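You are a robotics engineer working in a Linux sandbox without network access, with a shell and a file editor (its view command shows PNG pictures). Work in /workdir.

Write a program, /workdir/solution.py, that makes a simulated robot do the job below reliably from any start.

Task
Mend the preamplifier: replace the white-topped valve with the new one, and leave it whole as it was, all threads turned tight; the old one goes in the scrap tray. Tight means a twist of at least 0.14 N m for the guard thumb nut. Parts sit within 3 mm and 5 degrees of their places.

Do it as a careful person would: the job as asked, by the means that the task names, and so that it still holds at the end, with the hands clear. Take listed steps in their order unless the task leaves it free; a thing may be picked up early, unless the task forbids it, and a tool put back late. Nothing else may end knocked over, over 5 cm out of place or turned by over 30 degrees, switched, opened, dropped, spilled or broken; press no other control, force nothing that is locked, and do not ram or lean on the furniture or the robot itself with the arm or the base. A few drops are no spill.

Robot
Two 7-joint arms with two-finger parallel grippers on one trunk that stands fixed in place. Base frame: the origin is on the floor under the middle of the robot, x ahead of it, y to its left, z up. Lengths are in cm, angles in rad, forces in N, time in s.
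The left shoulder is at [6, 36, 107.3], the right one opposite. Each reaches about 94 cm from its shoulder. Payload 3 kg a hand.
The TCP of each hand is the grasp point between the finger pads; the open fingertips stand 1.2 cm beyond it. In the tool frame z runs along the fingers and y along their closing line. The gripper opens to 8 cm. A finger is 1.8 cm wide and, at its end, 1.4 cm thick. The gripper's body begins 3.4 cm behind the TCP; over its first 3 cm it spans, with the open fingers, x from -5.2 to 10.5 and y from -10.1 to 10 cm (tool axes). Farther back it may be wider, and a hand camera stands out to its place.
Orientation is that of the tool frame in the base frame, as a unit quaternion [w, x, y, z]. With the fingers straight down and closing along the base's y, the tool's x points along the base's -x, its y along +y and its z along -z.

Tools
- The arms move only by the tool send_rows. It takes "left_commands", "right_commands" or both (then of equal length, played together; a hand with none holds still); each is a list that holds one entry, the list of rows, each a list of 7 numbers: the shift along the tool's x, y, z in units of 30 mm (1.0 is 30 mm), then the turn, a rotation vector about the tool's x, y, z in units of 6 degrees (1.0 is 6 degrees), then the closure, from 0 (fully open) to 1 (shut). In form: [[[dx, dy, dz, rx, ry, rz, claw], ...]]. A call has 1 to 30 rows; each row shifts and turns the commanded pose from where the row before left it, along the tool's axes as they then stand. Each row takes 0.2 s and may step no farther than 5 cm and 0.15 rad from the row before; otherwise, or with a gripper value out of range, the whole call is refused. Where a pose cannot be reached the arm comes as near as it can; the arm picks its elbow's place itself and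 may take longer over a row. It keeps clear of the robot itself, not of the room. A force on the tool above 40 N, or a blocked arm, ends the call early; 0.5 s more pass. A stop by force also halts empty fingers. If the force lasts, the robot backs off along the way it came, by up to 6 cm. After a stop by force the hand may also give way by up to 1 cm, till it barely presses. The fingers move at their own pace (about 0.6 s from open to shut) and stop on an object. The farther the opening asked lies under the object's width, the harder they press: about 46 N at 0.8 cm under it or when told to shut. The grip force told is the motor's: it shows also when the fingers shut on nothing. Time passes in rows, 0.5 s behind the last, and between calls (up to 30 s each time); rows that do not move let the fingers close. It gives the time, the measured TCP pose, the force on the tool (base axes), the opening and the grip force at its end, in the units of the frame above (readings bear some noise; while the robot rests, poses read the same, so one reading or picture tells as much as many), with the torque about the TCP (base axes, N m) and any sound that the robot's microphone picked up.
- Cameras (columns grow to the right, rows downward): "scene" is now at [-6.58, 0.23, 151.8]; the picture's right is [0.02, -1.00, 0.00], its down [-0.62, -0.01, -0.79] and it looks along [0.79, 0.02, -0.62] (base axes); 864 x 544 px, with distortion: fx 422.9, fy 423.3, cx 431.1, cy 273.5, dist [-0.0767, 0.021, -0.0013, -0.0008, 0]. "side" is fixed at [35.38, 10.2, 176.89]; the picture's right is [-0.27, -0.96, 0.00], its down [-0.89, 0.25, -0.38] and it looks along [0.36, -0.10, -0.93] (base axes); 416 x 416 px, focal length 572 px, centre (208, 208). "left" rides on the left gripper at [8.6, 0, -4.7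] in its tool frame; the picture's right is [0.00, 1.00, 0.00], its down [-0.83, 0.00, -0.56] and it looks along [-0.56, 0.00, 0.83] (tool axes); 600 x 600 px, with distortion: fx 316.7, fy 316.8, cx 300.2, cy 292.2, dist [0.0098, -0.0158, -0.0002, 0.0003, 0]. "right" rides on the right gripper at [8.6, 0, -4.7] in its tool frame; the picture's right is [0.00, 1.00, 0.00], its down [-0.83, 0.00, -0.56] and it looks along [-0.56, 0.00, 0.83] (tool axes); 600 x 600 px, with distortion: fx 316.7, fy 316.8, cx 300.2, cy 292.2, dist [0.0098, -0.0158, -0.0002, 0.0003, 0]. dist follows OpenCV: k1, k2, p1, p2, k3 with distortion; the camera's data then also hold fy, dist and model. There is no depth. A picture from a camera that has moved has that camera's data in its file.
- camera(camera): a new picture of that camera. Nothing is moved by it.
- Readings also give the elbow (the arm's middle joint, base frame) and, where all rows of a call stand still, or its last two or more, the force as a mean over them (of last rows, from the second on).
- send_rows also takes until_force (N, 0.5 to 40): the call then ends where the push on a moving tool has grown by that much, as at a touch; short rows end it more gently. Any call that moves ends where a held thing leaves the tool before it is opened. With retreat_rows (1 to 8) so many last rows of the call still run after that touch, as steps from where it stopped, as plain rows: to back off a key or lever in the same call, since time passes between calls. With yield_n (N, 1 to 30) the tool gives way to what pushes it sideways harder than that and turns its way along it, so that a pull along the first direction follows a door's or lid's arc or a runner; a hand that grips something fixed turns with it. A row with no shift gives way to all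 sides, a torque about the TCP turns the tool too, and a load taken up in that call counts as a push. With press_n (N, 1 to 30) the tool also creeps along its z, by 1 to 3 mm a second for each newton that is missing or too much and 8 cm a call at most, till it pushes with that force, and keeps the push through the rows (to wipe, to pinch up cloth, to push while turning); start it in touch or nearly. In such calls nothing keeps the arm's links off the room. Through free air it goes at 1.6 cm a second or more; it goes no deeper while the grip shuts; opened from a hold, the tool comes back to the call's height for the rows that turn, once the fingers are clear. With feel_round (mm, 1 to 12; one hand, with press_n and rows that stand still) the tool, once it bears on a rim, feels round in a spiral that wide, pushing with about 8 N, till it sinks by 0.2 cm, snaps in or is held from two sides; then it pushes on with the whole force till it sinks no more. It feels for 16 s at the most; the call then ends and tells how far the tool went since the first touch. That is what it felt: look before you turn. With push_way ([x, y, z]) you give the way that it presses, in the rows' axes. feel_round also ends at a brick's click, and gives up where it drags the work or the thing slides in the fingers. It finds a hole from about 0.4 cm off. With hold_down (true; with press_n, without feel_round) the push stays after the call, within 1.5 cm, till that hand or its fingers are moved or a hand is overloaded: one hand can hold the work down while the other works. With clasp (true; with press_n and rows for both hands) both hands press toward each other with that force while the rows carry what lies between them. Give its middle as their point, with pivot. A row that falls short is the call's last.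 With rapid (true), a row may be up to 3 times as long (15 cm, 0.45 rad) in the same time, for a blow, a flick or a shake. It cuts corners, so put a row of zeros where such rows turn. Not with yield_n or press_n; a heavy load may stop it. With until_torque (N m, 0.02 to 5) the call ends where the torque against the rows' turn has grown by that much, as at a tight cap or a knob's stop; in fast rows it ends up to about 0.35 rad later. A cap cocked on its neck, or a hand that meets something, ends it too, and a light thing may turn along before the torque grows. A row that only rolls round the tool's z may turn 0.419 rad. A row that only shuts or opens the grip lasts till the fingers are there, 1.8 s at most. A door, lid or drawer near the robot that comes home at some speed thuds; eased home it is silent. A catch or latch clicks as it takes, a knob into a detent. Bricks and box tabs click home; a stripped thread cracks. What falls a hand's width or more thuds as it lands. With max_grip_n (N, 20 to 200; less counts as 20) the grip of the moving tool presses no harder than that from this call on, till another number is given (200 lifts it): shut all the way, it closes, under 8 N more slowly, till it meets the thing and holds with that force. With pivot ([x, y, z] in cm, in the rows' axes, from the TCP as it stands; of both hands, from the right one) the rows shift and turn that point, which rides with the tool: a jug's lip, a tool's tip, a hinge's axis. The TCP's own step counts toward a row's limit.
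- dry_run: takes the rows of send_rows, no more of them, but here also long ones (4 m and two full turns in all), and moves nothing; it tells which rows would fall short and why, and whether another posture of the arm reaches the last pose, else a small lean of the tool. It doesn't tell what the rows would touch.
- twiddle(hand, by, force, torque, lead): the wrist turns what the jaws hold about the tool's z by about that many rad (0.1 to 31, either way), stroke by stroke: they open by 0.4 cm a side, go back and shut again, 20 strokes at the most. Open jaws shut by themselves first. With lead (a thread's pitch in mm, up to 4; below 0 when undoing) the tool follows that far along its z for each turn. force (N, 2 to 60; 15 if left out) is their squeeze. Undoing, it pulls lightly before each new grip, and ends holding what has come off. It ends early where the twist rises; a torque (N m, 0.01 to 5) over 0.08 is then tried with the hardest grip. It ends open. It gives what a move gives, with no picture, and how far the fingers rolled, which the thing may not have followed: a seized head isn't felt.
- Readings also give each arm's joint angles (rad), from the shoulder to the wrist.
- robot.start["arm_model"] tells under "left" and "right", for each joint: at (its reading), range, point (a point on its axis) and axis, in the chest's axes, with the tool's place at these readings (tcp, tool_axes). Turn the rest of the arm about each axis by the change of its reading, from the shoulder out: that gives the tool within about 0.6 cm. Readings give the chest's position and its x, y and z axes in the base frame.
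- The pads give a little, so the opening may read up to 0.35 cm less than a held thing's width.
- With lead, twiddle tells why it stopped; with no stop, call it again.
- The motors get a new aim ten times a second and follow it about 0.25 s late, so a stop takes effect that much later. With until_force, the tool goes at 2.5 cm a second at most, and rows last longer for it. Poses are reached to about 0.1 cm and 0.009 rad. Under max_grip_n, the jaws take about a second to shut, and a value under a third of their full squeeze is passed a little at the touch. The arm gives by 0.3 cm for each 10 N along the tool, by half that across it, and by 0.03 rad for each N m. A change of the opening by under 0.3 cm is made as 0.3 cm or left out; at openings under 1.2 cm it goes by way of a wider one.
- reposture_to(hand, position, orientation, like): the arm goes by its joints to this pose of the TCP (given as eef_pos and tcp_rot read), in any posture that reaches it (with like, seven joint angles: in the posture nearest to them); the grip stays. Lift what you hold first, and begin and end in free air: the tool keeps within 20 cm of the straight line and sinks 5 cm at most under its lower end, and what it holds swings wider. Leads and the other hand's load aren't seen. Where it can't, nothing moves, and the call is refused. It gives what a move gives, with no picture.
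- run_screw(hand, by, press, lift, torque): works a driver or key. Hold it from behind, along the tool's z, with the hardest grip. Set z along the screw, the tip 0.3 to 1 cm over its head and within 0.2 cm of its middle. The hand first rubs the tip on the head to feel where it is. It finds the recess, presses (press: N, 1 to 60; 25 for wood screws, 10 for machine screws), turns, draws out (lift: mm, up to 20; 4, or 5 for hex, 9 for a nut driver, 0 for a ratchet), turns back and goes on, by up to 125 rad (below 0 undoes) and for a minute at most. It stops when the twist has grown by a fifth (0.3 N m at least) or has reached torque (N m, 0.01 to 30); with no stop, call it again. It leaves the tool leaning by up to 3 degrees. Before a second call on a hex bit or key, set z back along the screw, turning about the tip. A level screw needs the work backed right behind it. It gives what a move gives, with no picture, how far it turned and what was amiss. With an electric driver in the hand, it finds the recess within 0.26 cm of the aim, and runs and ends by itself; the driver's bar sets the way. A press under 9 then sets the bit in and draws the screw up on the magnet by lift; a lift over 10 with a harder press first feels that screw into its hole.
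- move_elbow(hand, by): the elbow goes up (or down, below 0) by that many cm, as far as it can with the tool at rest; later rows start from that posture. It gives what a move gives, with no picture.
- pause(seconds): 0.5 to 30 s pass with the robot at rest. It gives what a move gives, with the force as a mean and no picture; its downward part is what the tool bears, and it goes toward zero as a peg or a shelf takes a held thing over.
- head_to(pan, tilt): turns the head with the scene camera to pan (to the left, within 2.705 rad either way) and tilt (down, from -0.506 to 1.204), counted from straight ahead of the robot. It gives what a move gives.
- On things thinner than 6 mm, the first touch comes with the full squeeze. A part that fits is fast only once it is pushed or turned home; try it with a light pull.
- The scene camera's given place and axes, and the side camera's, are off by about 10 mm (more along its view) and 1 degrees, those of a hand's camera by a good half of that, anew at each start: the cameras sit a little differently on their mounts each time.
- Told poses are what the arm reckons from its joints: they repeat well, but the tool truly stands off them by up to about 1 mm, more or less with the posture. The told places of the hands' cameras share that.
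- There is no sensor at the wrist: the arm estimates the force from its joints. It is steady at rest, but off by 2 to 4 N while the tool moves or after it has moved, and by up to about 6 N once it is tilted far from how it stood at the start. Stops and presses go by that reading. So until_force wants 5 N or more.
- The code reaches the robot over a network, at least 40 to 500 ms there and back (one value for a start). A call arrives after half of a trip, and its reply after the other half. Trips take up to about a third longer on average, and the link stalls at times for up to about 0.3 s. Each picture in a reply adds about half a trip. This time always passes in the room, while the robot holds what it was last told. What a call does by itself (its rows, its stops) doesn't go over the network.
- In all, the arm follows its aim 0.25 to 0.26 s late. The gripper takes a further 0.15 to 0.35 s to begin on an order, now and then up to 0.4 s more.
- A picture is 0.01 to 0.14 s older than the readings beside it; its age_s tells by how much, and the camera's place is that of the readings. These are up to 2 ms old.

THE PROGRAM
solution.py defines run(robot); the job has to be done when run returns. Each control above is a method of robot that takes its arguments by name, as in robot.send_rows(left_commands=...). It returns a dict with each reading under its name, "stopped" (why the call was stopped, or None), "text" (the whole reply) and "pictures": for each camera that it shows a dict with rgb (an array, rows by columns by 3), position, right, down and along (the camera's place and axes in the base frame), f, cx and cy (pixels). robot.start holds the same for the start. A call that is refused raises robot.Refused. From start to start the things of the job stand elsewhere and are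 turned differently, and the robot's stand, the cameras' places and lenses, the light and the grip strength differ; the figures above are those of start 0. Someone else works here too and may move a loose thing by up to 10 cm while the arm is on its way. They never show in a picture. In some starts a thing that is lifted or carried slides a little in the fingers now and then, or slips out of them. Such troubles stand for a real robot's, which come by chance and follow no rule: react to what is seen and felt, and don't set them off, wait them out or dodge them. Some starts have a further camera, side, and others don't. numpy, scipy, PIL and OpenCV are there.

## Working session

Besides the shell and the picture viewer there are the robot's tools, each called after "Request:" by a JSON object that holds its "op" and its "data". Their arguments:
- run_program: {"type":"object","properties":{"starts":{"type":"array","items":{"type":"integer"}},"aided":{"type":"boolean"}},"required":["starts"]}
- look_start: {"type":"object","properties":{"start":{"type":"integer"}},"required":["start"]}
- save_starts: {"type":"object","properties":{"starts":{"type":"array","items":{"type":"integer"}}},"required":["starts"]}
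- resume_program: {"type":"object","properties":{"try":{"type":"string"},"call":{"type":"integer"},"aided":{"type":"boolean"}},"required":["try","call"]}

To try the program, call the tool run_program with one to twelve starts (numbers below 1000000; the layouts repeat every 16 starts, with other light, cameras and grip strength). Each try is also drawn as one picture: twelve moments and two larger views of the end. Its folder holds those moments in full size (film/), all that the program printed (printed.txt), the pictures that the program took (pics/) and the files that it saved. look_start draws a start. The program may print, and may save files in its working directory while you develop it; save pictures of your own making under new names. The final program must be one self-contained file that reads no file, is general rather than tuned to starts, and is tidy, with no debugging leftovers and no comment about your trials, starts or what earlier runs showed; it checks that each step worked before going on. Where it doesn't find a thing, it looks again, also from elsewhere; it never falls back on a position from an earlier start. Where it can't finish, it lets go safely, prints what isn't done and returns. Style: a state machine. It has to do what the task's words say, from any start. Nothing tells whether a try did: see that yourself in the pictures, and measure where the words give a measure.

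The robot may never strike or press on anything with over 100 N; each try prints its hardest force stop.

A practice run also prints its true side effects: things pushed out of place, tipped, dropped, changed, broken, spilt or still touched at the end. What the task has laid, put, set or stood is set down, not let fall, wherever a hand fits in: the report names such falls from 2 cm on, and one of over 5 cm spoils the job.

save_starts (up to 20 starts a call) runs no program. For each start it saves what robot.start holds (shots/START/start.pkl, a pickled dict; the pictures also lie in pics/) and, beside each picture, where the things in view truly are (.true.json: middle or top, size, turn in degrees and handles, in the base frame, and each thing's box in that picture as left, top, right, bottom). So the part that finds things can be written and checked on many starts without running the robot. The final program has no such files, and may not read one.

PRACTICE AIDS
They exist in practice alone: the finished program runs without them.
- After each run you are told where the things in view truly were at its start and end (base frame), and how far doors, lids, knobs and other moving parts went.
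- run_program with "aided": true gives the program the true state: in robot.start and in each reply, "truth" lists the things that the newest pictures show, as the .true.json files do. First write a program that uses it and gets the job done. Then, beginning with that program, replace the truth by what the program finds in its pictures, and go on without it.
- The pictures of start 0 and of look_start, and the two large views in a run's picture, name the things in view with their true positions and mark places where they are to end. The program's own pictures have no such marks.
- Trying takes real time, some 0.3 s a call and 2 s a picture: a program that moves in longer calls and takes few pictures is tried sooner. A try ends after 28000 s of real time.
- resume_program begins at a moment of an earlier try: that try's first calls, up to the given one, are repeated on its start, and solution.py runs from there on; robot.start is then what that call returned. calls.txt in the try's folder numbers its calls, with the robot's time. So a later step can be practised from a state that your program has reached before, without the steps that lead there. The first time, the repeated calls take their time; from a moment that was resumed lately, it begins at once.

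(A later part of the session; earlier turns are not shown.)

```bash
cd /workdir && cat src/50_skills.py
```

```text
# ---------------------------------------------------------------- looking, taking and putting


class Grip(NamedTuple):
    """A way to hold a part: the hand's pose in the part's frame, and the width between the fingers.

    The fingers come down `slack` wider than that, and off that pose by `askew` where room is scarce.
    A grip that turns a part over tells as `rest` how it sets the part down.
    """
    pose: np.ndarray
    width: float
    cost: float = 0.0
    slack: float = 1.8
    askew: np.ndarray = np.eye(4)
    rest: np.ndarray = None

    @property
    def opening(self):
        return self.width + self.slack

    @property
    def approach(self):
        return self.pose @ self.askew


class Socket(NamedTuple):
    """How a part goes home: the depth that it sinks, and how it is turned (degrees) for each try."""
    depth: float
    turns: tuple = (0, 0, 0)


class Replan(Trouble):
    """Things have changed, and the step has to be thought out anew."""


def from_above(height, width, yaws=range(0, 360, 15), cost=0.0):
    return [Grip(shift(z=height) @ turn(EZ, yaw) @ DOWN, width, cost) for yaw in yaws]


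def all_round(T, step=15):
    return [T @ turn(EZ, yaw) for yaw in range(0, 360, step)]


class Worker:
    """The two arms at the bench, with what they can do to any part."""

    def __init__(self, robot, parts):
        readings = dict(robot.start)
        self.arms = [Arm(robot, name, readings) for name in ("left", "right")]
        self.room = Room(self.arms, parts)
        self.grips, self.way_out = {}, None

    def other(self, arm):
        return self.arms[1 - self.arms.index(arm)]

    def nearest_arm(self, p):
        return min(self.arms, key=lambda arm: np.linalg.norm(arm.shoulder - p))

    def riders(self, part):
        return [rider for rider in self.room.parts if rider.parent is part]

    # ------------------------------------------------------------ moving about

    def travel(self, arm, goal, alone=True):
        """Takes the hand to a pose through free air; with `alone`, the other hand makes room first."""
        if alone and apart(self.other(arm).pose, self.other(arm).home)[0] > 3:
            self.go_home(self.other(arm))
        if self.room.clearance(arm, goal[None], arm.gap, self.room.burden(arm)).min() < -0.2:
            raise Trouble(f"the {arm.name} hand has no room where it is to go")
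        poses = self.room.route(arm, goal)
        if poses is None and (goal is arm.home or self.room.load(arm)):
            arm.play(self.room.wriggle(arm), until_force=2 * TOUCH)
            poses = self.room.route(arm, goal)
        if poses is None and goal is not arm.home:
            self.go_home(arm)
            poses = self.room.route(arm, goal)
        if poses is None:
            raise Trouble(f"the {arm.name} arm has no free way")
        arm.follow(poses)
        far, angle = apart(arm.pose, goal)
        if far > 1.0 or angle > 3:
            raise Trouble(f"the {arm.name} arm fell short by {far:.1f} cm and {angle:.0f} degrees")

    def go_home(self, arm):
        self.travel(arm, arm.home, alone=False)
        if not self.room.load(arm) and np.abs(arm.reading("joint angles") - arm.home_joints).max() > 0.5:
            x, y, z, w = Rotation.from_matrix(arm.home[:3, :3]).as_quat()
            arm.call("reposture_to", hand=arm.name, position=arm.home[:3, 3].tolist(), orientation=[w, x, y, z],
                     like=arm.home_joints.tolist())

    def back_out(self):
        """Leaves a tight place by the way the hand came in."""
        if self.way_out:
            (arm, place), self.way_out = self.way_out, None
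            arm.move(pose(place, arm.pose[:3, :3]), cm=1.0)

    # ------------------------------------------------------------ looking

    def look(self, arm):
        """Takes a picture; it also shows how the hand's load sits in the fingers."""
        view = arm.picture()
        view.masks.append(self.other(arm).body)
        self.check_hold(arm, view)
        view.masks += [part.body for part in self.room.parts if part.parent in self.arms]
        view.sort_colours(self.room.wood, self.room.bodies())
        return view

    def gaze(self, arm, target, yaw, far=24.0, tilt=0.0, roll=0.0):
        """Looks at a point with the hand at about that yaw and tilt. Gives the view, or None if no pose will do."""
        outward, poses, costs = turn(EZ, heading(target - arm.shoulder)), [], []
        for more, farther, aside in itertools.product((0, 12, 24, 36), (0, 4, 9), (0, -20, 20)):
            lean = outward @ turn(EY, -tilt - more) @ turn(EX, roll) @ inv(outward)
            poses.append(pose(target) @ lean @ turn(EZ, yaw + aside) @ DOWN @ pose(-carry(MOUNT, (0, 0, far + farther))))
            costs.append(more / 40 + farther / 15 + abs(aside) / 40)
        rating = self.room.ease(arm, poses, arm.gap, 0, [self.other(arm)]) - costs
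        clear = self.room.clearance(arm, np.array(poses), arm.gap, self.room.burden(arm), [self.other(arm)])
        rating[clear.min(0) < 1.5] = -np.inf
        if rating.max() == -np.inf:
            return None
        self.travel(arm, poses[rating.argmax()])
        return self.look(arm)

    def vantage(self, arm, part):
        """A pose a short straight move away from which the camera sees enough of a part past the fingers and their load."""
        T, load = arm.pose, self.room.burden(arm)
        moves = carry(turn(EZ, heading((T @ MOUNT)[:3, 2])), lattice((0, -2, -4, -7, -10, 3), (0, -5, 5), (0, 3, -1)))
        poses = pose(moves) @ T
        P = (carry(part.pose, part.kind.skin[::3]) - poses[:, None, :3, 3]) @ T[:3, :3]
        Q = carry(inv(MOUNT), P)
        covered = hidden([(PALM + finger_shapes(arm.gap), np.eye(4)), load], MOUNT[:3, 3], P)
        share = ((np.abs(Q[..., :2]) < 0.85 * Q[..., 2:]).all(-1) & ~covered).mean(1)
        free = np.min([self.room.clearance(arm, pose(u * moves) @ T, arm.gap, load) for u in (0.3, 0.65, 1)], (0, 1))
        _, room, forearms = arm.chain.step(np.tile(arm.reading("joint angles"), (len(poses), 1)), poses)
        margins = np.array([free - 1.5, room - 0.1, self.room.forearm_room(arm, forearms), arm.elbow_room - arm.side * forearms[:, 0, 1]])
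        rating = np.minimum(share, 0.6) - 0.012 * np.linalg.norm(moves, axis=1)
        return poses[np.where((margins >= np.minimum(margins[:, :1], 0)).all(0), rating, -np.inf).argmax()]

    def measure(self, views, part, spread=0.4, riders=(), rise=0.0):
        """Fits a standing part to the views. Gives its pose and how much of its outline the views bear out.

        `rise` allows for the camera's height being off, which would throw a close view out sideways.
        """
        group = [part, *riders]
        move, support = fit(views, [member.body for member in group], pose(part.middle),
                            (spread, spread, rise, 0, 0, 0 if part.kind.round else 8 * spread), self.room.bodies(group))
        return raised(move @ part.pose, -move[2, 3]), support

    def confirm(self, views, part, wanted=False):
        """Whether a part is still where it was; None if the views can't tell."""
        riders = self.riders(part)
        alike = resemblance(views, part.kind, part.pose, self.room.bodies([part, *riders]), [rider.body for rider in riders])
        if alike is None and not wanted:
            return None
        T, support = self.measure(views, part, riders=riders)
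        if support * max(0.8 if alike is None else alike, 0.25) ** 0.5 > 0.28:
            part.pose = T
            return True
        return None if not wanted and alike > 0.35 else False

    def seek(self, views, part, radius=None, least=0.45):
        """Searches the views for a part, within `radius` of where it was or all over the bench."""
        places, riders = self.room.places(0.5), self.riders(part)
        if part.dropped:
            places = np.vstack([places, self.room.ledges([part])])
        if radius:
            places = places[np.linalg.norm((places - part.middle)[:, :2], axis=1) < radius]
        others, carried = self.room.bodies([part, *riders]), [(rider.kind.shapes, rider.local) for rider in riders]
        finds = [(kind, *search(views, kind, places, others, carried, 12 if part.dropped else 7))
                 for kind in (part.kinds if part.dropped else [part.kind])]
        kind, T, rating = max(finds, key=lambda find: find[2])
        part.lost = rating < least
        if not part.lost:
            part.kind, part.pose = kind, T @ kind.nearest_likeness(T, part.local)
        return not part.lost

    def review(self, arm, wanted=None, view=None):
        """Brings all that a picture shows close by up to date."""
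        view, moved = view or self.look(arm), []
        for part in self.room.parts:
            near = part.parent is None and part.known and np.linalg.norm(part.middle - view.eye[:3, 3]) < 35
            if near or part is wanted:
                before = part.middle
                if self.confirm([view], part, part is wanted) is False:
                    part.lost = part.dropped or not self.seek([view], part, 14)
                if part.lost or np.linalg.norm(part.middle - before) > 1.0:
                    moved.append(part.name)
        if moved:
            raise Replan(f"not where it was: the {', the '.join(moved)}")
        return view

    def take_stock(self, centre, views=()):
        """Looks the bench over till every loose part is accounted for, or all the ways to look are used up."""
        loose, views = [part for part in self.room.parts if part.parent is None], list(views)
        for yaw, least in ((0, 0.45), (50, 0.42), (-50, 0.36)):
            for dy in (22, -22) if yaw or not views else ():
                lost = [part.middle for part in loose if part.lost and part.placed]
                target = centre + (0, dy, 0) if not (yaw and lost) else lost[0] * (1, 1, 0) + (0, dy / 4, self.room.height)
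                arm = self.nearest_arm(target + (0, dy / 2, 0))
                views.append(self.gaze(arm, target, yaw * arm.side, 32, 10))
            views = [view for view in views if view]
            for part in loose:
                if views and not part.lost and self.confirm(views, part) is False:
                    part.lost = True
            for part in loose:
                if views and part.lost and not (part.placed and self.seek(views, part, 18, least)):
                    self.seek(views, part, None, least)
            if not any(part.lost for part in loose):
                break

    def look_below(self, part, seats):
        """Looks closely where a part fell: it may have gone into one of the seats (a part, and a pose on that)."""
        spot, arm = part.middle, self.nearest_arm(part.middle)
        seats = [(base, local) for base, local in seats if np.linalg.norm((carry(base.pose, local[:3, 3]) - spot)[:2]) < 3]
        target = carry(seats[0][0].pose @ seats[0][1], part.kind.middle) if seats else spot
        views = list(filter(None, [self.gaze(arm, target, yaw * arm.side, 21) for yaw in (0, -70)]))
        for base, local in seats if views else ():
            T = base.pose @ local
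            move, support = fit(views, [(part.kind.shapes, T)], T, (0.1, 0.1, 0.2, 0, 0, 0), self.room.bodies())
            if support > 0.42 and np.linalg.norm(move[:3, 3]) < 0.45:
                part.attach(base, T @ part.kind.nearest_likeness(T, part.pose))
                break
        return views

    def need(self, *parts):
        missing = [part.base.name for part in parts if not part.known]
        if missing:
            raise Trouble(f"not to be found: the {', the '.join(missing)}")

    def drop(self, part):
        """Notes that a part has fallen, to somewhere below where it was."""
        spot, part.kind = part.middle, part.kinds[0]
        rest = part.kind.rest
        part.attach(None, pose((spot - carry(rest, part.kind.middle)) * (1, 1, 0) + self.room.height * EZ) @ rest)
        part.lost = part.dropped = True

    def check_hold(self, arm, view=None):
        """Makes sure that the hand still has its load and, with a view, measures how that sits in the fingers."""
        part = self.room.load(arm)
        if part is None:
            return
        if arm.gap < self.grips[part].width - 0.7:
            self.drop(part)
            raise Replan(f"the {part.name} slipped out of the fingers")
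        if view is not None:
            part.local = pose(self.slide(arm, part, view)) @ part.local
            part.pull = arm.down

    def slide(self, arm, part, view):
        """How far a load has slid along the finger pads. It goes the way it is pulled now, or was when last seen."""
        axes, best = frame((0, 0, 0), np.cross(EY, arm.down), EY, arm.down), (0.25, np.zeros(3))
        ways = [arm.down] + [part.pull] * (between(arm.down, part.pull) > 20)
        for guess in [np.zeros(3), *(far * way for way in ways for far in (0.7, 1.4, 2.1))]:
            about = arm.pose @ pose(guess) @ axes
            move, support = fit([view], [(part.kind.shapes, arm.pose @ pose(guess) @ part.local)], about,
                                (0.1, 0.1, 0.3, 1.5, 1.5, 1.5), self.room.bodies())
            slid = (inv(arm.pose @ axes) @ move @ about)[:3, 3]
            best = max(best, (support - 0.12 * guess.any(), slid), key=lambda option: option[0])
        return carry(axes, best[1] * (np.abs(best[1]) > (0.35, np.inf, 0.22)))

    def holds(self, part, grips):
        """Whether a part is in a hand by one of the grips."""
        return part.parent in self.arms and any(self.grips[part] is grip for grip in grips)

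    def has_slid(self, part):
        """How far a held part is from where it was gripped."""
        return np.linalg.norm((part.local @ self.grips[part].pose)[:3, 3])

    # ------------------------------------------------------------ taking

    def rate(self, arm, part, poses, grips, lift, joint_room=0.45):
        """How easily the arm gets at the part with each grip (rows), were it at each of the poses (columns)."""
        rating = np.full((len(grips), len(poses)), -np.inf)
        for opening in {grip.opening for grip in grips}:
            rows = [k for k, grip in enumerate(grips) if grip.opening == opening]
            hands = np.concatenate([np.array(poses) @ grips[k].approach for k in rows])
            rating[rows] = self.room.ease(arm, hands, opening, lift, [part, self.other(arm)], joint_room).reshape(len(rows), -1)
        return rating

    def suit(self, part, poses, ways):
        """How easily a part could be taken in the best of the ways (an arm and its grips), were it at each of the poses."""
        return np.max([self.rate(arm, part, poses, [grip], 4)[0] - grip.cost for arm, grips in ways for grip in grips], 0)

    def choose(self, part, grips, goals=(), arms=None, lifts=(4, 4), joint_room=0.45):
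        """The best arm and grip to take a part with, such that it can be put at one of the goals; or None."""
        self.need(part)
        best = -np.inf, None
        for arm in arms or self.arms:
            taking = self.rate(arm, part, [part.pose], grips, lifts[0], joint_room)[:, 0]
            usable = [grip for grip, rating in zip(grips, taking) if rating > -np.inf]
            taking = taking[taking > -np.inf]
            putting = self.rate(arm, part, goals, usable, lifts[1]).max(1) if len(goals) else taking
            for grip, a, b in zip(usable, taking, putting):
                effort = grip.cost + 0.002 * sum(apart(arm.pose, part.pose @ grip.pose)) + 0.1 * self.arms.index(arm)
                best = max(best, (min(a, b) + 0.3 * max(a, b) - effort, (arm, grip)), key=lambda option: option[0])
        return best[1]

    def reach_for(self, arm, part, grip, lift=4):
        """Brings the open fingers round a part."""
        arm.jaws(grip.opening)
        self.travel(arm, raised(part.pose @ grip.approach, lift))
        view = self.review(arm, part.base)
        if part.parent:
            T, support = self.measure([view], part, 0.15)
            if support > 0.25:
                part.pose = T
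        arm.settle(raised(part.pose @ grip.approach, lift))
        self.way_out = arm, arm.pose[:3, 3]
        arm.creep(part.pose @ grip.approach)
        views = [self.look(arm)] + ([view] if grip.slack > 1 else [])
        T, support = self.measure(views, part, 0.12 if grip.slack > 1 else 0.3, rise=0.1)
        if support < 0.2:
            raise Trouble(f"the {part.name} is not between the fingers")
        part.pose = T
        if grip.slack > 1:
            arm.settle(part.pose @ grip.pose)

    def close_on(self, arm, part, grip):
        """Shuts the fingers, which square the part up between them."""
        arm.jaws(0)
        if abs(arm.gap - grip.width) > 0.45:
            gap = arm.gap
            arm.jaws(grip.opening)
            raise Trouble(f"the fingers shut to {gap:.1f} cm, which is not the {part.name}")
        off = inv(arm.pose) @ part.pose @ grip.pose
        part.attach(arm, arm.pose @ twist(np.r_[off[:3, 3] * (1, 0, 1), rotvec(off) * EY]) @ inv(grip.pose))
        self.grips[part], part.pull = grip, arm.down

    def lift(self, arm, height):
        """Draws the load straight up, gently at first."""
        start, self.way_out = arm.pose, (arm, arm.pose[:3, 3] + height * EZ)
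        arm.move(raised(start, min(height, 2.4)), cm=0.3)
        self.way_out = None
        if height > 2.4:
            arm.move(raised(start, height), cm=1.0)
        self.look(arm)

    def take(self, part, grips, goals=(), arms=None, lifts=(4, 4)):
        """Gets a part into a hand, unless it is there. Gives the arm, or None if no grip will do."""
        if part.parent in self.arms:
            return part.parent
        choice = self.choose(part, grips, goals, arms, lifts)
        if choice is None:
            return None
        arm, grip = choice
        self.reach_for(arm, part, grip, min(lifts[0], 5))
        self.close_on(arm, part, grip)
        self.lift(arm, lifts[0])
        return arm

    # ------------------------------------------------------------ putting

    def best_goal(self, part, goals, lift, costs=0.0, joint_room=0.45):
        arm, hands = part.parent, np.array(goals) @ inv(part.local)
        turning = np.array([apart(arm.pose, hand)[1] for hand in hands])
        rating = self.room.ease(arm, hands, self.grips[part].opening, lift, [self.other(arm)], joint_room) - costs - 0.002 * turning
        return goals[rating.argmax()] if rating.max() > -np.inf else None

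    def let_go(self, part, parent, T, lift):
        arm = part.parent
        arm.jaws(self.grips[part].opening)
        part.attach(parent, T)
        self.way_out = arm, arm.pose[:3, 3] + lift * EZ
        self.back_out()

    def free_place(self, part, rest, keep_from, merit):
        """The best pose at which to set a held part down on the bench, or None."""
        arm, places = part.parent, self.room.places(2.0, 2.5)
        places = places[np.linalg.norm(places - arm.shoulder, axis=1) < 88]
        goals = np.concatenate([pose(places) @ turn(EZ, yaw) @ rest for yaw in range(0, 360, 30)])
        free = gaps([(part.kind.shapes, np.eye(4))], goals, self.room.obstacles(arm, self.arms))[0]
        corners = goals[:, None, :3, :3] @ skin(part.kind.shapes, 20)[..., None]
        inset = self.room.inset(corners[..., 0] + goals[:, None, :3, 3]).min(1)
        costs = (0.015 * np.linalg.norm(goals[:, :3, 3] - part.middle, axis=1) - np.minimum(free, 4) / 2 - np.minimum(inset, 4.5) / 3
                 + sum(np.maximum(0, room - np.linalg.norm((goals[:, :3, 3] - p)[:, :2], axis=1)) / 3 for p, room in keep_from))
        order = [k for k in np.argsort(costs) if free[k] > 1.0 and inset[k] > 0.8]
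        for first in range(0, len(order), 400):
            some = order[first:first + 400]
            goal = self.best_goal(part, raised(goals[some], 0.15), 4, costs[some] - (merit(goals[some]) if merit else 0))
            if goal is not None:
                return raised(goal, -0.15)
        return None

    def park(self, part, keep_from=(), merit=None):
        """Sets a held part down on a free place of the bench.

        `keep_from` lists points with the room that they need, and `merit` rates poses for what is to come.
        """
        arm, rest = part.parent, self.grips[part].rest
        goal = None if rest is None else self.free_place(part, resting(rest, part.kind.skin), keep_from, None)
        turned = goal is not None
        if not turned:
            goal = self.free_place(part, part.kind.rest, keep_from, merit)
        if goal is None:
            raise Trouble(f"there is no room to set the {part.name} down")
        self.travel(arm, raised(goal @ inv(part.local), 4))
        view = self.review(arm)
        under = np.vstack([part.kind.border(goal), carry(goal, part.kind.skin) * (1, 1, 0) + self.room.height * EZ])
        under = under[view.shows(under, self.room.bodies())]
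        if len(under) > 10 and view.tint("wood", under, lambda image: cv2.dilate(image, np.ones((13, 13)))).mean() < 0.8:
            raise Trouble(f"the place for the {part.name} is not free")
        self.way_out = arm, arm.pose[:3, 3]
        arm.creep(raised(goal @ inv(part.local), 0.7))
        self.set_down(part, goal)
        self.let_go(part, None, pose((part.pose[:3, 3] - goal[:3, 3]) * (1, 1, 0)) @ goal, 4)
        if turned:
            self.drop(part)

    def set_down(self, part, goal):
        arm = part.parent
        for _ in range(3):
            touched = arm.feel(raised(goal @ inv(part.local), -0.6), 0.15)
            self.check_hold(arm)
            if not touched or part.pose[2, 3] - goal[2, 3] < 0.3:
                return
            self.look(arm)
        raise Trouble(f"the {part.name} does not come down to its place")

    def line_up(self, part, base, local, height):
        """Looks at `base` afresh and holds a part at a height over its place there."""
        arm = part.parent
        hand = lambda: base.pose @ local @ inv(part.local)
        self.travel(arm, raised(hand(), height + 1.6))
        arm.settle(self.vantage(arm, base), 0.5)
        T, support = self.measure([self.review(arm, base)], base, 0.1)
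        if support > 0.3:
            base.pose = T
        arm.settle(raised(hand(), height + 1.6), 0.5)
        self.way_out = arm, arm.pose[:3, 3]
        arm.settle(raised(hand(), height), 0.06)

    def sink(self, part, goal, within):
        """Lowers a held part; where it lands on a rim, it feels round for the way in. Tells whether it went down."""
        arm = part.parent
        height = lambda: part.pose[2, 3] - goal[2, 3]
        for _ in range(4):
            before = height()
            arm.feel(raised(arm.pose, -height() - 0.5))
            for step in (lambda: arm.press(8, 5), lambda: self.look(arm), lambda: arm.press(9, 2, feel_round=4)):
                self.check_hold(arm)
                if height() < within:
                    return True
                step()
            self.check_hold(arm)
            if height() < within or height() > before - 0.25:
                break
        return height() < within

    def feel_in(self, part, base, local, socket):
        """Lowers a held part into its place on `base`, and gives its pose there."""
        self.need(base)
        for yaw in socket.turns:
            self.line_up(part, base, local @ turn(EZ, yaw), socket.depth + 0.4)
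            if self.sink(part, base.pose @ local, min(socket.depth / 2, 0.5)):
                return base.pose @ local
            self.back_out()
        raise Trouble(f"the {part.name} does not go into its place")

    def snap_home(self, part, forces):
        """Pushes a held part straight down till its push fit takes."""
        arm = part.parent
        for force in forces:
            arm.press(force, 8)
            if "snap" in arm.readings["text"]:
                return
        raise Trouble(f"the {part.name} does not snap home")

    def drag(self, part, grips, bearings):
        """Bears on a hemmed-in part with the fingertips and draws it to where one of the grips has room."""
        arm, spare, shares = self.nearest_arm(part.middle), [part, *self.arms], np.linspace(0, 1, 5)
        rating = self.rate(arm, part, [part.pose], bearings, 2)[:, 0] - [bearing.cost for bearing in bearings]
        bearings = [bearings[k] for k in np.argsort(-rating)[:40] if rating[k] > -np.inf]
        moves = np.vstack([circle((0, 0, 0), far, far / 3.5)[0] for far in (2, 3.5, 5)])
        things = self.room.obstacles(arm, spare)
        free = [gaps([(part.kind.shapes, np.eye(4))], pose(u * moves) @ part.pose, things)[0] for u in shares]
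        inset = self.room.inset(carry(part.pose, part.kind.skin) + moves[:, None]).min(1)
        room = [self.room.clearance(arm, pose(moves) @ part.pose @ grip.pose, grip.opening, spare=spare).min(0) for grip in grips]
        gain = np.minimum(np.max(room, 0), 1.2) + np.minimum(inset, 3) / 8 - 0.03 * np.linalg.norm(moves, axis=1)
        gain[(np.min(free, 0) < np.minimum(free[0], 0.4) - 0.15) | (inset < 1)] = -np.inf
        rating = np.min([self.rate(arm, part, pose(u * moves) @ part.pose, bearings, 2) for u in shares[::2]], 0) / 2 + 2 * gain
        if not np.isfinite(rating).any():
            raise Trouble(f"the {part.name} can't be reached")
        row, column = np.unravel_index(np.argmax(rating - [[bearing.cost] for bearing in bearings]), rating.shape)
        hand, move = lambda height: raised(part.pose @ bearings[row].pose, height), moves[column]
        arm.jaws(bearings[row].opening)
        self.travel(arm, hand(2))
        self.review(arm, part)
        arm.settle(hand(2))
        self.way_out = arm, arm.pose[:3, 3]
        arm.creep(hand(0.5))
        arm.feel(hand(-0.9), 0.1)
        arm.press(7, 3)
        height = arm.pose[2, 3]
        for _ in range(5):
            if arm.pose[2, 3] > height - 0.4:
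                arm.press(7, 5, move / 5)
        part.pose, part.lost = pose(move) @ part.pose, True
        self.way_out = arm, np.r_[arm.pose[:2, 3], height + 2]
        self.back_out()
        arm.jaws(5)
```

```bash
cd /workdir && sed -n 1,300p src/60_job.py
```

```text
# ---------------------------------------------------------------- the job


def crosswise(z, pitch, roll=0.0, yaw=0.0, aside=0.0, short=0.2, flip=0, cost=0.0, slack=0.8):
    """A grip from above across a lying valve, z along it.

    The hand leans to the pins by `pitch`; unless it is flipped round, its camera is on the dome's side.
    """
    T = frame((0, 0, z), EZ, -EY, EX) @ turn(EX, roll) @ turn(EY, pitch) @ turn(EZ, flip) @ shift(z=-short)
    return Grip(T, 3.0 if z < 4.3 else 2.75, cost, slack, turn(EZ, yaw) @ shift(y=aside))


def astride(z, pitch, roll, spin, cost=0.0):
    """The slightly parted fingertips set on a lying valve: one on either side of its top or, spun round, both along it."""
    over = np.sqrt((1.53 if z < 3.4 else 1.39) ** 2 - (0.7 * np.cos(np.radians(spin))) ** 2)
    T = crosswise(z, 0, roll, short=over).pose @ turn(EY, pitch) @ shift(0.9 * np.sign(pitch), 0, -1.2) @ turn(EZ, spin)
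    return Grip(T, 1.4, cost + abs(roll) / 15 + abs(pitch) / 100, 0.0)


def aslant(kind, width, points, yaws, leans=(-20, 0, 20, 35, 50)):
    """Grips at points of a part as it rests, with the hand upright or leaning and the fingertips just off the bench."""
    grips, tips = [], skin(finger_shapes(0), 9)
    for point, yaw, lean in itertools.product(points, yaws, leans):
        T = pose(point) @ turn(EZ, yaw) @ turn(EY, lean) @ DOWN @ shift(z=-0.6)
        T = inv(kind.rest) @ raised(T, max(0, 0.15 - carry(T, tips)[:, 2].min()))
        cost = abs(lean) / 100 + np.linalg.norm(point[:2]) / 15
        grips += [Grip(T, width, cost), Grip(T, width, cost + 0.5, 0.8)]
    return grips


def upending(z, width, spin, lie, taking, putting):
    """A grip across a round part that has toppled by `lie` degrees. The hand takes it at one lean and sets it down at
    another, which turns it by about a quarter; it settles by itself for what is left of that."""
    T = shift(z=z) @ turn(EZ, spin) @ turn(EY, taking - lie) @ DOWN @ shift(0.2, 0, -0.66)
    return Grip(T, width, rest=turn(EY, lie + putting - taking) @ turn(EZ, -spin) @ shift(z=-z))


NUT_GRIPS = from_above(1.6, 2.05)
PLATE_GRIPS = from_above(1.35, 4.36, (90, 270))
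SHIELD_GRIPS = from_above(6.2, 3.85) + from_above(7.5, 3.85, cost=0.6)
VALVE_GRIPS = from_above(6.1, 2.75, range(0, 360, 10))
VALVE_BY_TOP = from_above(6.1, 2.75, [180])[0]
VALVE_BY_BASE = Grip(frame((-0.5, 0, 2.4), -EZ, EY, EX), 3.08, 1.0)
VALVE_CROSSWISE = [crosswise(z, pitch, flip=flip, cost=cost + 0.1 * abs(z - 5.9) + 0.3 * (slack < 1), slack=slack)
                   for z in (5.3, 5.9, 6.7) for slack in (1.8, 0.8)
                   for pitch, flip, cost in ((-12, 0, 0.0), (0, 0, 0.1), (-46, 180, 0.4))]
VALVE_ANYHOW = [crosswise(z, pitch, flip=flip) for z in (2.4, 4.4, 6.2) for pitch in (-40, -20, 0, 20, 40) for flip in (0, 180)]
VALVE_ASTRIDE = ([astride(z, *angles, max(0, 2.8 - z)) for z in (1.9, 2.3, 2.8, 4.4, 6.2)
                  for angles in itertools.product(range(-42, 49, 3), range(-18, 19, 6), (0, 180))]
                 + [astride(5.2, 0, roll, spin, 2.0) for roll in (-22, -11, 0, 11, 22) for spin in (90, 270)])
PLATE_BEARINGS = [Grip(shift(0, y, 2.18) @ turn(EZ, yaw) @ DOWN, 1.4, abs(y) / 10, 0.0)
                  for y in (0, -2.5, 2.5, -5, 5) for yaw in range(0, 360, 30)]
ASLANT = {NUT: aslant(NUT, 2.05, [(0, 0, 1)], range(0, 360, 20)),
          LYING_NUT: aslant(LYING_NUT, 2.05, [(0.1, 0, 1.05)], (0, 180)),
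          UPTURNED_NUT: aslant(UPTURNED_NUT, 2.05, [(0, 0, 0.6)], range(0, 360, 20)),
          PLATE: aslant(PLATE, 4.36, lattice([0], (0, -2.5, 2.5, -4.5, 4.5), [0.75]), (90, 270)),
          SHIELD: aslant(SHIELD, 3.85, [(0, 0, 7)], range(0, 360, 20), (-40, -20, 0, 20, 40, 60, 75)),
          LYING_SHIELD: aslant(LYING_SHIELD, 3.85, lattice((0, -2.5, 2.5), [0], [1.6]), (0, 180))}
UPENDING = {LYING_NUT: [upending(0.95, 2.05, 0, 90, 52, -20), upending(0.95, 2.05, 180, -90, -20, 52)],
            UPTURNED_NUT: [upending(0.5, 2.05, spin, 180, *leans) for spin in range(0, 360, 30) for leans in ((52, -20), (-20, 52))],
            LYING_SHIELD: [upending(7, 3.85, 0, 90, 46, -44), upending(7, 3.85, 180, -90, -20, 70)]}

ON_STUD = Socket(0.6)
OVER_STUDS = Socket(2.1, (0, 0.7, -0.7, 1.4, -1.4))
OVER_VALVE = Socket(8.4)
INTO_SOCKET = Socket(1.4, (0, 14, -14))
INTO_HOLDER = Socket(1.4)
THREAD, PITCH_MM, TIGHT = 0.5, 0.8, 0.22


class State(Enum):
    SURVEY = "find the parts"
    STAND_VALVE = "stand the new valve in the holder"
    UNDO_NUTS = "undo the thumb nuts"
    LIFT_PLATE = "take off the guard plate"
    LIFT_SHIELD = "take off the shield"
    SCRAP_VALVE = "put the old valve in the scrap tray"
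    FIT_VALVE = "fit the new valve"
    FIT_SHIELD = "put the shield back"
    FIT_PLATE = "put the guard plate back"
    TIGHTEN_NUTS = "tighten the thumb nuts"
    INSPECT = "check the work"
    DONE = "done"


class Job(Worker):
    """The state machine. Each state's method does what is still missing of its step and names the next state."""

    def __init__(self, robot):
        self.amp, self.tray, self.holder = Part("preamplifier", AMP), Part("scrap tray", TRAY), Part("holder", HOLDER)
        self.new, self.old = Part("new valve", VALVE), Part("old valve", VALVE, self.amp, shift(z=4.6))
        self.shield = Part("shield", SHIELD, self.amp, shift(z=CHASSIS_TOP))
        self.plate = Part("guard plate", PLATE, self.amp, shift(z=13.42))
        self.nuts = [Part(f"{name} nut", NUT, self.amp, shift(0, y, 14.4)) for name, y in (("left", STUD_Y), ("right", -STUD_Y))]
        self.fast, self.refused = set(), robot.Refused
        super().__init__(robot, [self.amp, self.tray, self.holder, self.new, self.old, self.shield, self.plate, *self.nuts])

    def run(self, state=State.SURVEY):
        visits, trouble = Counter(), None
        while state is not State.DONE:
            visits[state] += 1
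            self.room.whim = 0.12 * max(0, visits[state] - 3)
            if visits[state] > 15:
                break
            try:
                if trouble:
                    self.recover(state, trouble)
                state, trouble = getattr(self, state.name.lower())(), None
            except (Trouble, self.refused) as error:
                print(f"Trying to {state.value}: {error}")
                trouble = error
        self.finish(state)

    def seats(self, part):
        """Where a part may come to sit when it falls straight down."""
        if part in self.nuts:
            return [(self.amp, raised(part.seat, THREAD))] if self.plate.parent is self.amp else []
        if part.kind is VALVE:
            taken = [valve.parent for valve in (self.old, self.new)]
            return [seat for seat in ((self.amp, self.old.seat), (self.holder, IN_HOLDER)) if seat[0] not in taken]
        return [(self.amp, part.seat)]

    def recover(self, state, trouble):
        """Gets the hands free and finds out where things are now."""
        for arm in self.arms:
            with suppress(Replan):
                self.check_hold(arm)
            if not self.room.load(arm) and arm.claw == 1:
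                arm.jaws(max(arm.gap + 1.8, 3.9))
        self.back_out()
        if state is State.SURVEY or isinstance(trouble, Replan) and not any(part.lost for part in self.room.parts):
            return
        self.try_each(self.put_in_seat, self.put_on_bench)
        fallen = [part for part in self.room.parts if part.lost and part.dropped]
        views = [view for part in fallen for view in self.look_below(part, self.seats(part))]
        self.holder.kind = FULL_HOLDER if self.riders(self.holder) else HOLDER
        self.take_stock(self.amp.pose[:3, 3], views)
        for part in fallen:
            if part.dropped and part.known and len(part.kinds) > 1:
                self.seek(self.look_below(part, ()) or views, part, 3, 0.36)

    def try_each(self, *steps):
        for arm, step in itertools.product(self.arms, steps):
            with suppress(Trouble, self.refused):
                self.back_out()
                step(arm)
        self.back_out()

    def finish(self, state):
        """Sets down whatever is held, clears the hands and tells what is left to do."""
        with suppress(Trouble, self.refused):
            self.try_each(self.put_in_seat, self.put_on_bench, self.put_on_bench, self.lower_load, self.go_home)
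        left = [step.value for step in itertools.dropwhile(lambda step: step is not state, State)][:-1]
        print("Not done: " + "; ".join(left) if left else "The preamplifier is mended.")

    def put_in_seat(self, arm):
        """Stands a valve that is held by its top in the holder or the socket."""
        part = self.room.load(arm)
        upright = part and part.kind is VALVE and self.grips[part].pose[2, 2] < -0.99
        for base, local in self.seats(part)[::-1] if upright else ():
            goal = self.best_goal(part, all_round(base.pose @ local, 15 if base is self.holder else 360), 4)
            if base.known and goal is not None:
                return self.let_go(part, base, self.feel_in(part, base, inv(base.pose) @ goal, INTO_HOLDER), 5)

    def put_on_bench(self, arm):
        if self.room.load(arm):
            self.set_aside(self.room.load(arm))

    def lower_load(self, arm):
        part = self.room.load(arm)
        if part and self.room.inset(part.middle) > 2 and arm.feel(raised(arm.pose, self.room.height - arm.pose[2, 3]), 0.4):
            self.let_go(part, None, None, 6)

    # ------------------------------------------------------------ finding the parts

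    def pair(self, arm, T):
        views = []
        for y in (-2.5, 2.5):
            self.travel(arm, T @ shift(y=y))
            views.append(arm.picture())
        return views

    def find_amp(self):
        """Finds the bench and the preamplifier on it, roughly. Gives the arm that saw it and its pictures."""
        for arm, y in zip(self.arms * 2, (18, -12, 42, -40)):
            pair = self.pair(arm, pose((50, y, 120)) @ turn(EY, -15) @ DOWN)
            with suppress(Trouble):
                self.room.chart([pair], pair)
                if self.seek(pair, self.amp):
                    return arm, pair
        raise Trouble("the preamplifier is not in sight")

    def calibrate(self, views, spread):
        """Learns from views all round the preamplifier how their camera sits on the hand, and where that truly is."""
        camera = views[0].camera
        for _ in range(3):
            bodies = [part.body for part in (self.amp, *self.riders(self.amp))]
            move, support = fit(views, bodies, self.amp.pose, (0.6, 0.6, spread, 0, 0, 1.5), camera=camera)
            self.amp.pose = move @ self.amp.pose
            if support > 0.48:
                return
            camera.fix = np.eye(4)
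        raise Trouble("the views of the preamplifier do not agree")

    def survey(self):
        for part in self.room.parts:
            part.lost = part.parent is None
        first, pair = self.find_amp()
        pairs, rounds, heights = [pair], [], []
        for arm in (first, self.other(first)):
            aside = min(27, arm.side_room - 15.5 - arm.side * self.amp.pose[1, 3]) * arm.side
            pairs.append(self.pair(arm, pose(self.amp.pose[:3, 3] + (-9, aside, 29)) @ turn(EY, -10) @ DOWN))
            views = [view for pair in pairs for view in pair if view.camera is arm.camera]
            for yaw, tilt, roll, far in ((0, 25, 0, 23), (70, 0, 0, 18), (0, 0, -20, 23), (-70, 0, 0, 18), (-130, 0, 0, 23)):
                views.append(self.gaze(arm, carry(self.amp.pose, (1, 0, 9)), yaw * arm.side, far, tilt, roll * arm.side))
            rounds.append([view for view in views if view])
            self.calibrate(rounds[-1], 0.6)
            heights.append(self.amp.pose[2, 3])
        self.amp.local[2, 3] = np.mean(heights)
        for views in rounds[::-1]:
            self.calibrate(views, 0)
        views = rounds[0] + rounds[1]
        self.room.chart(pairs, views, np.mean(heights))
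        self.take_stock(self.amp.pose[:3, 3], [pair[0] for pair in pairs[1:]] + views[5:9:2])
        self.need(*self.room.parts)
        self.room.chart(pairs, views, np.mean(heights))
        return State.STAND_VALVE

    # ------------------------------------------------------------ the valves

    def set_aside(self, part):
        self.park(part, [(self.tray.middle, 15), (self.holder.middle, 9)])

    def hand_over(self, valve, grip):
        """Passes a valve from one hand to the other: one holds its top and the other its base."""
        giver, taker = valve.parent, self.other(valve.parent)
        upper = taker if grip is VALVE_BY_TOP else giver
        valve.pose = giver.pose @ inv(self.grips[valve].pose) if grip is VALVE_BY_TOP else valve.pose
        if grip is VALVE_BY_BASE:
            valve.local = valve.local @ turn(EZ, heading(inv(valve.local)[:3, 0]))
        places = lattice(np.arange(-16, 5, 4), np.arange(-28, 13, 4), (12, 18, 24)) + self.amp.pose[:3, 3]
        meetings = np.concatenate([pose(places) @ turn(EY, -lean) @ turn(EX, -tilt * upper.side) @ turn(EZ, 90 * upper.side)
                                   for lean in (0, 25) for tilt in (35, 50)])
        inset = self.room.inset(meetings[:, :3, 3])
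        rating = np.clip(inset, -2, 3) / 4 - (meetings[:, 2, 3] - self.room.height) / 25
        rating[gaps([(VALVE.shapes, np.eye(4))], meetings, self.room.obstacles(giver, self.arms))[0] < 3] = -np.inf
        for arm, T, gap in ((giver, inv(valve.local) @ shift(z=-6), grip.opening), (giver, inv(valve.local), giver.gap),
                            (taker, grip.pose @ shift(z=-7), grip.opening), (taker, grip.pose, grip.opening)):
            usable = rating > -np.inf
            if usable.any():
                rating[usable] += self.room.ease(arm, meetings[usable] @ T, gap, 0, [valve, *self.arms]) / 2
        if rating.max() == -np.inf:
            raise Trouble("the hands can't meet")
        self.travel(giver, meetings[rating.argmax()] @ inv(valve.local))
        taker.jaws(grip.opening)
        self.travel(taker, valve.pose @ grip.pose @ shift(z=-7), alone=False)
        self.look(giver)
        taker.settle(valve.pose @ grip.pose @ shift(z=-7))
        self.way_out = taker, taker.pose[:3, 3]
        taker.creep(valve.pose @ grip.pose)
        opening = self.grips[valve].opening
        self.close_on(taker, valve, grip)
        giver.jaws(opening)
        self.way_out = giver, carry(giver.pose, (0, 0, -6))
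        self.back_out()
        self.look(taker)

    def into_holder(self, goals):
        self.holder.kind = HOLDER
        goal = self.best_goal(self.new, goals, 4)
        if goal is None:
            self.set_aside(self.new)
            raise Replan("the holder can't be reached with that grip")
        goal = self.feel_in(self.new, self.holder, inv(self.holder.pose) @ goal, INTO_HOLDER)
        self.let_go(self.new, self.holder, goal, 5)
        self.holder.kind = FULL_HOLDER

    def any_grips(self, arm, valve):
        """Searches for the crosswise grips that keep farthest from what lies round a valve."""
        dice, grips = self.room.dice, []
        low, high = np.array([(1.6, -45, -20, -7, -0.4, 0.1), (6.9, 55, 20, 7, 0.4, 0.85)])
        for flip in (0, 180):
            tried = dice.uniform(low, high, (700, 6))
            for scatter in (0.1, 0.04, 0.02, 0.0):
                costs = np.abs(tried - (4.5, 0, 0, 0, 0, 0.2)) @ (0.02, 0.003, 0.01, 0.03, 0.6, 0.6)
                found = [crosswise(*row, flip, cost) for row, cost in zip(tried, costs)]
                hands = valve.pose @ np.array([grip.approach for grip in found])
                hand, fingers = np.minimum(*[self.room.clearance(arm, raised(hands, up), 3.7, spare=[valve, *self.arms]) for up in (0, 3)])
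                merit = np.minimum(np.minimum(hand - 0.4, fingers), 0.4) + 0.05 * np.minimum(hand, 2.5) - 0.1 * costs
                best = np.argsort(-merit + (arm.reach(hands, 3)[0] < 0.15))[:15]
                tried = np.clip(np.repeat(tried[best], 15, 0) + dice.normal(0, scatter, (225, 6)) * (high - low), low, high)
            grips += [found[k] for k in best]
        return grips

    def lay_handier(self, valve, ways):
        """Picks up an awkwardly lying valve anyhow and lays it down to suit one of the ways (an arm and its grips)."""
        arms = sorted(self.arms, key=lambda arm: np.linalg.norm(arm.shoulder - valve.middle))
        self.need(valve)
        if not any(self.take(valve, self.any_grips(arm, valve), arms=[arm], lifts=(3, 0)) for arm in arms):
            self.drag(valve, VALVE_ANYHOW, VALVE_ASTRIDE)
```

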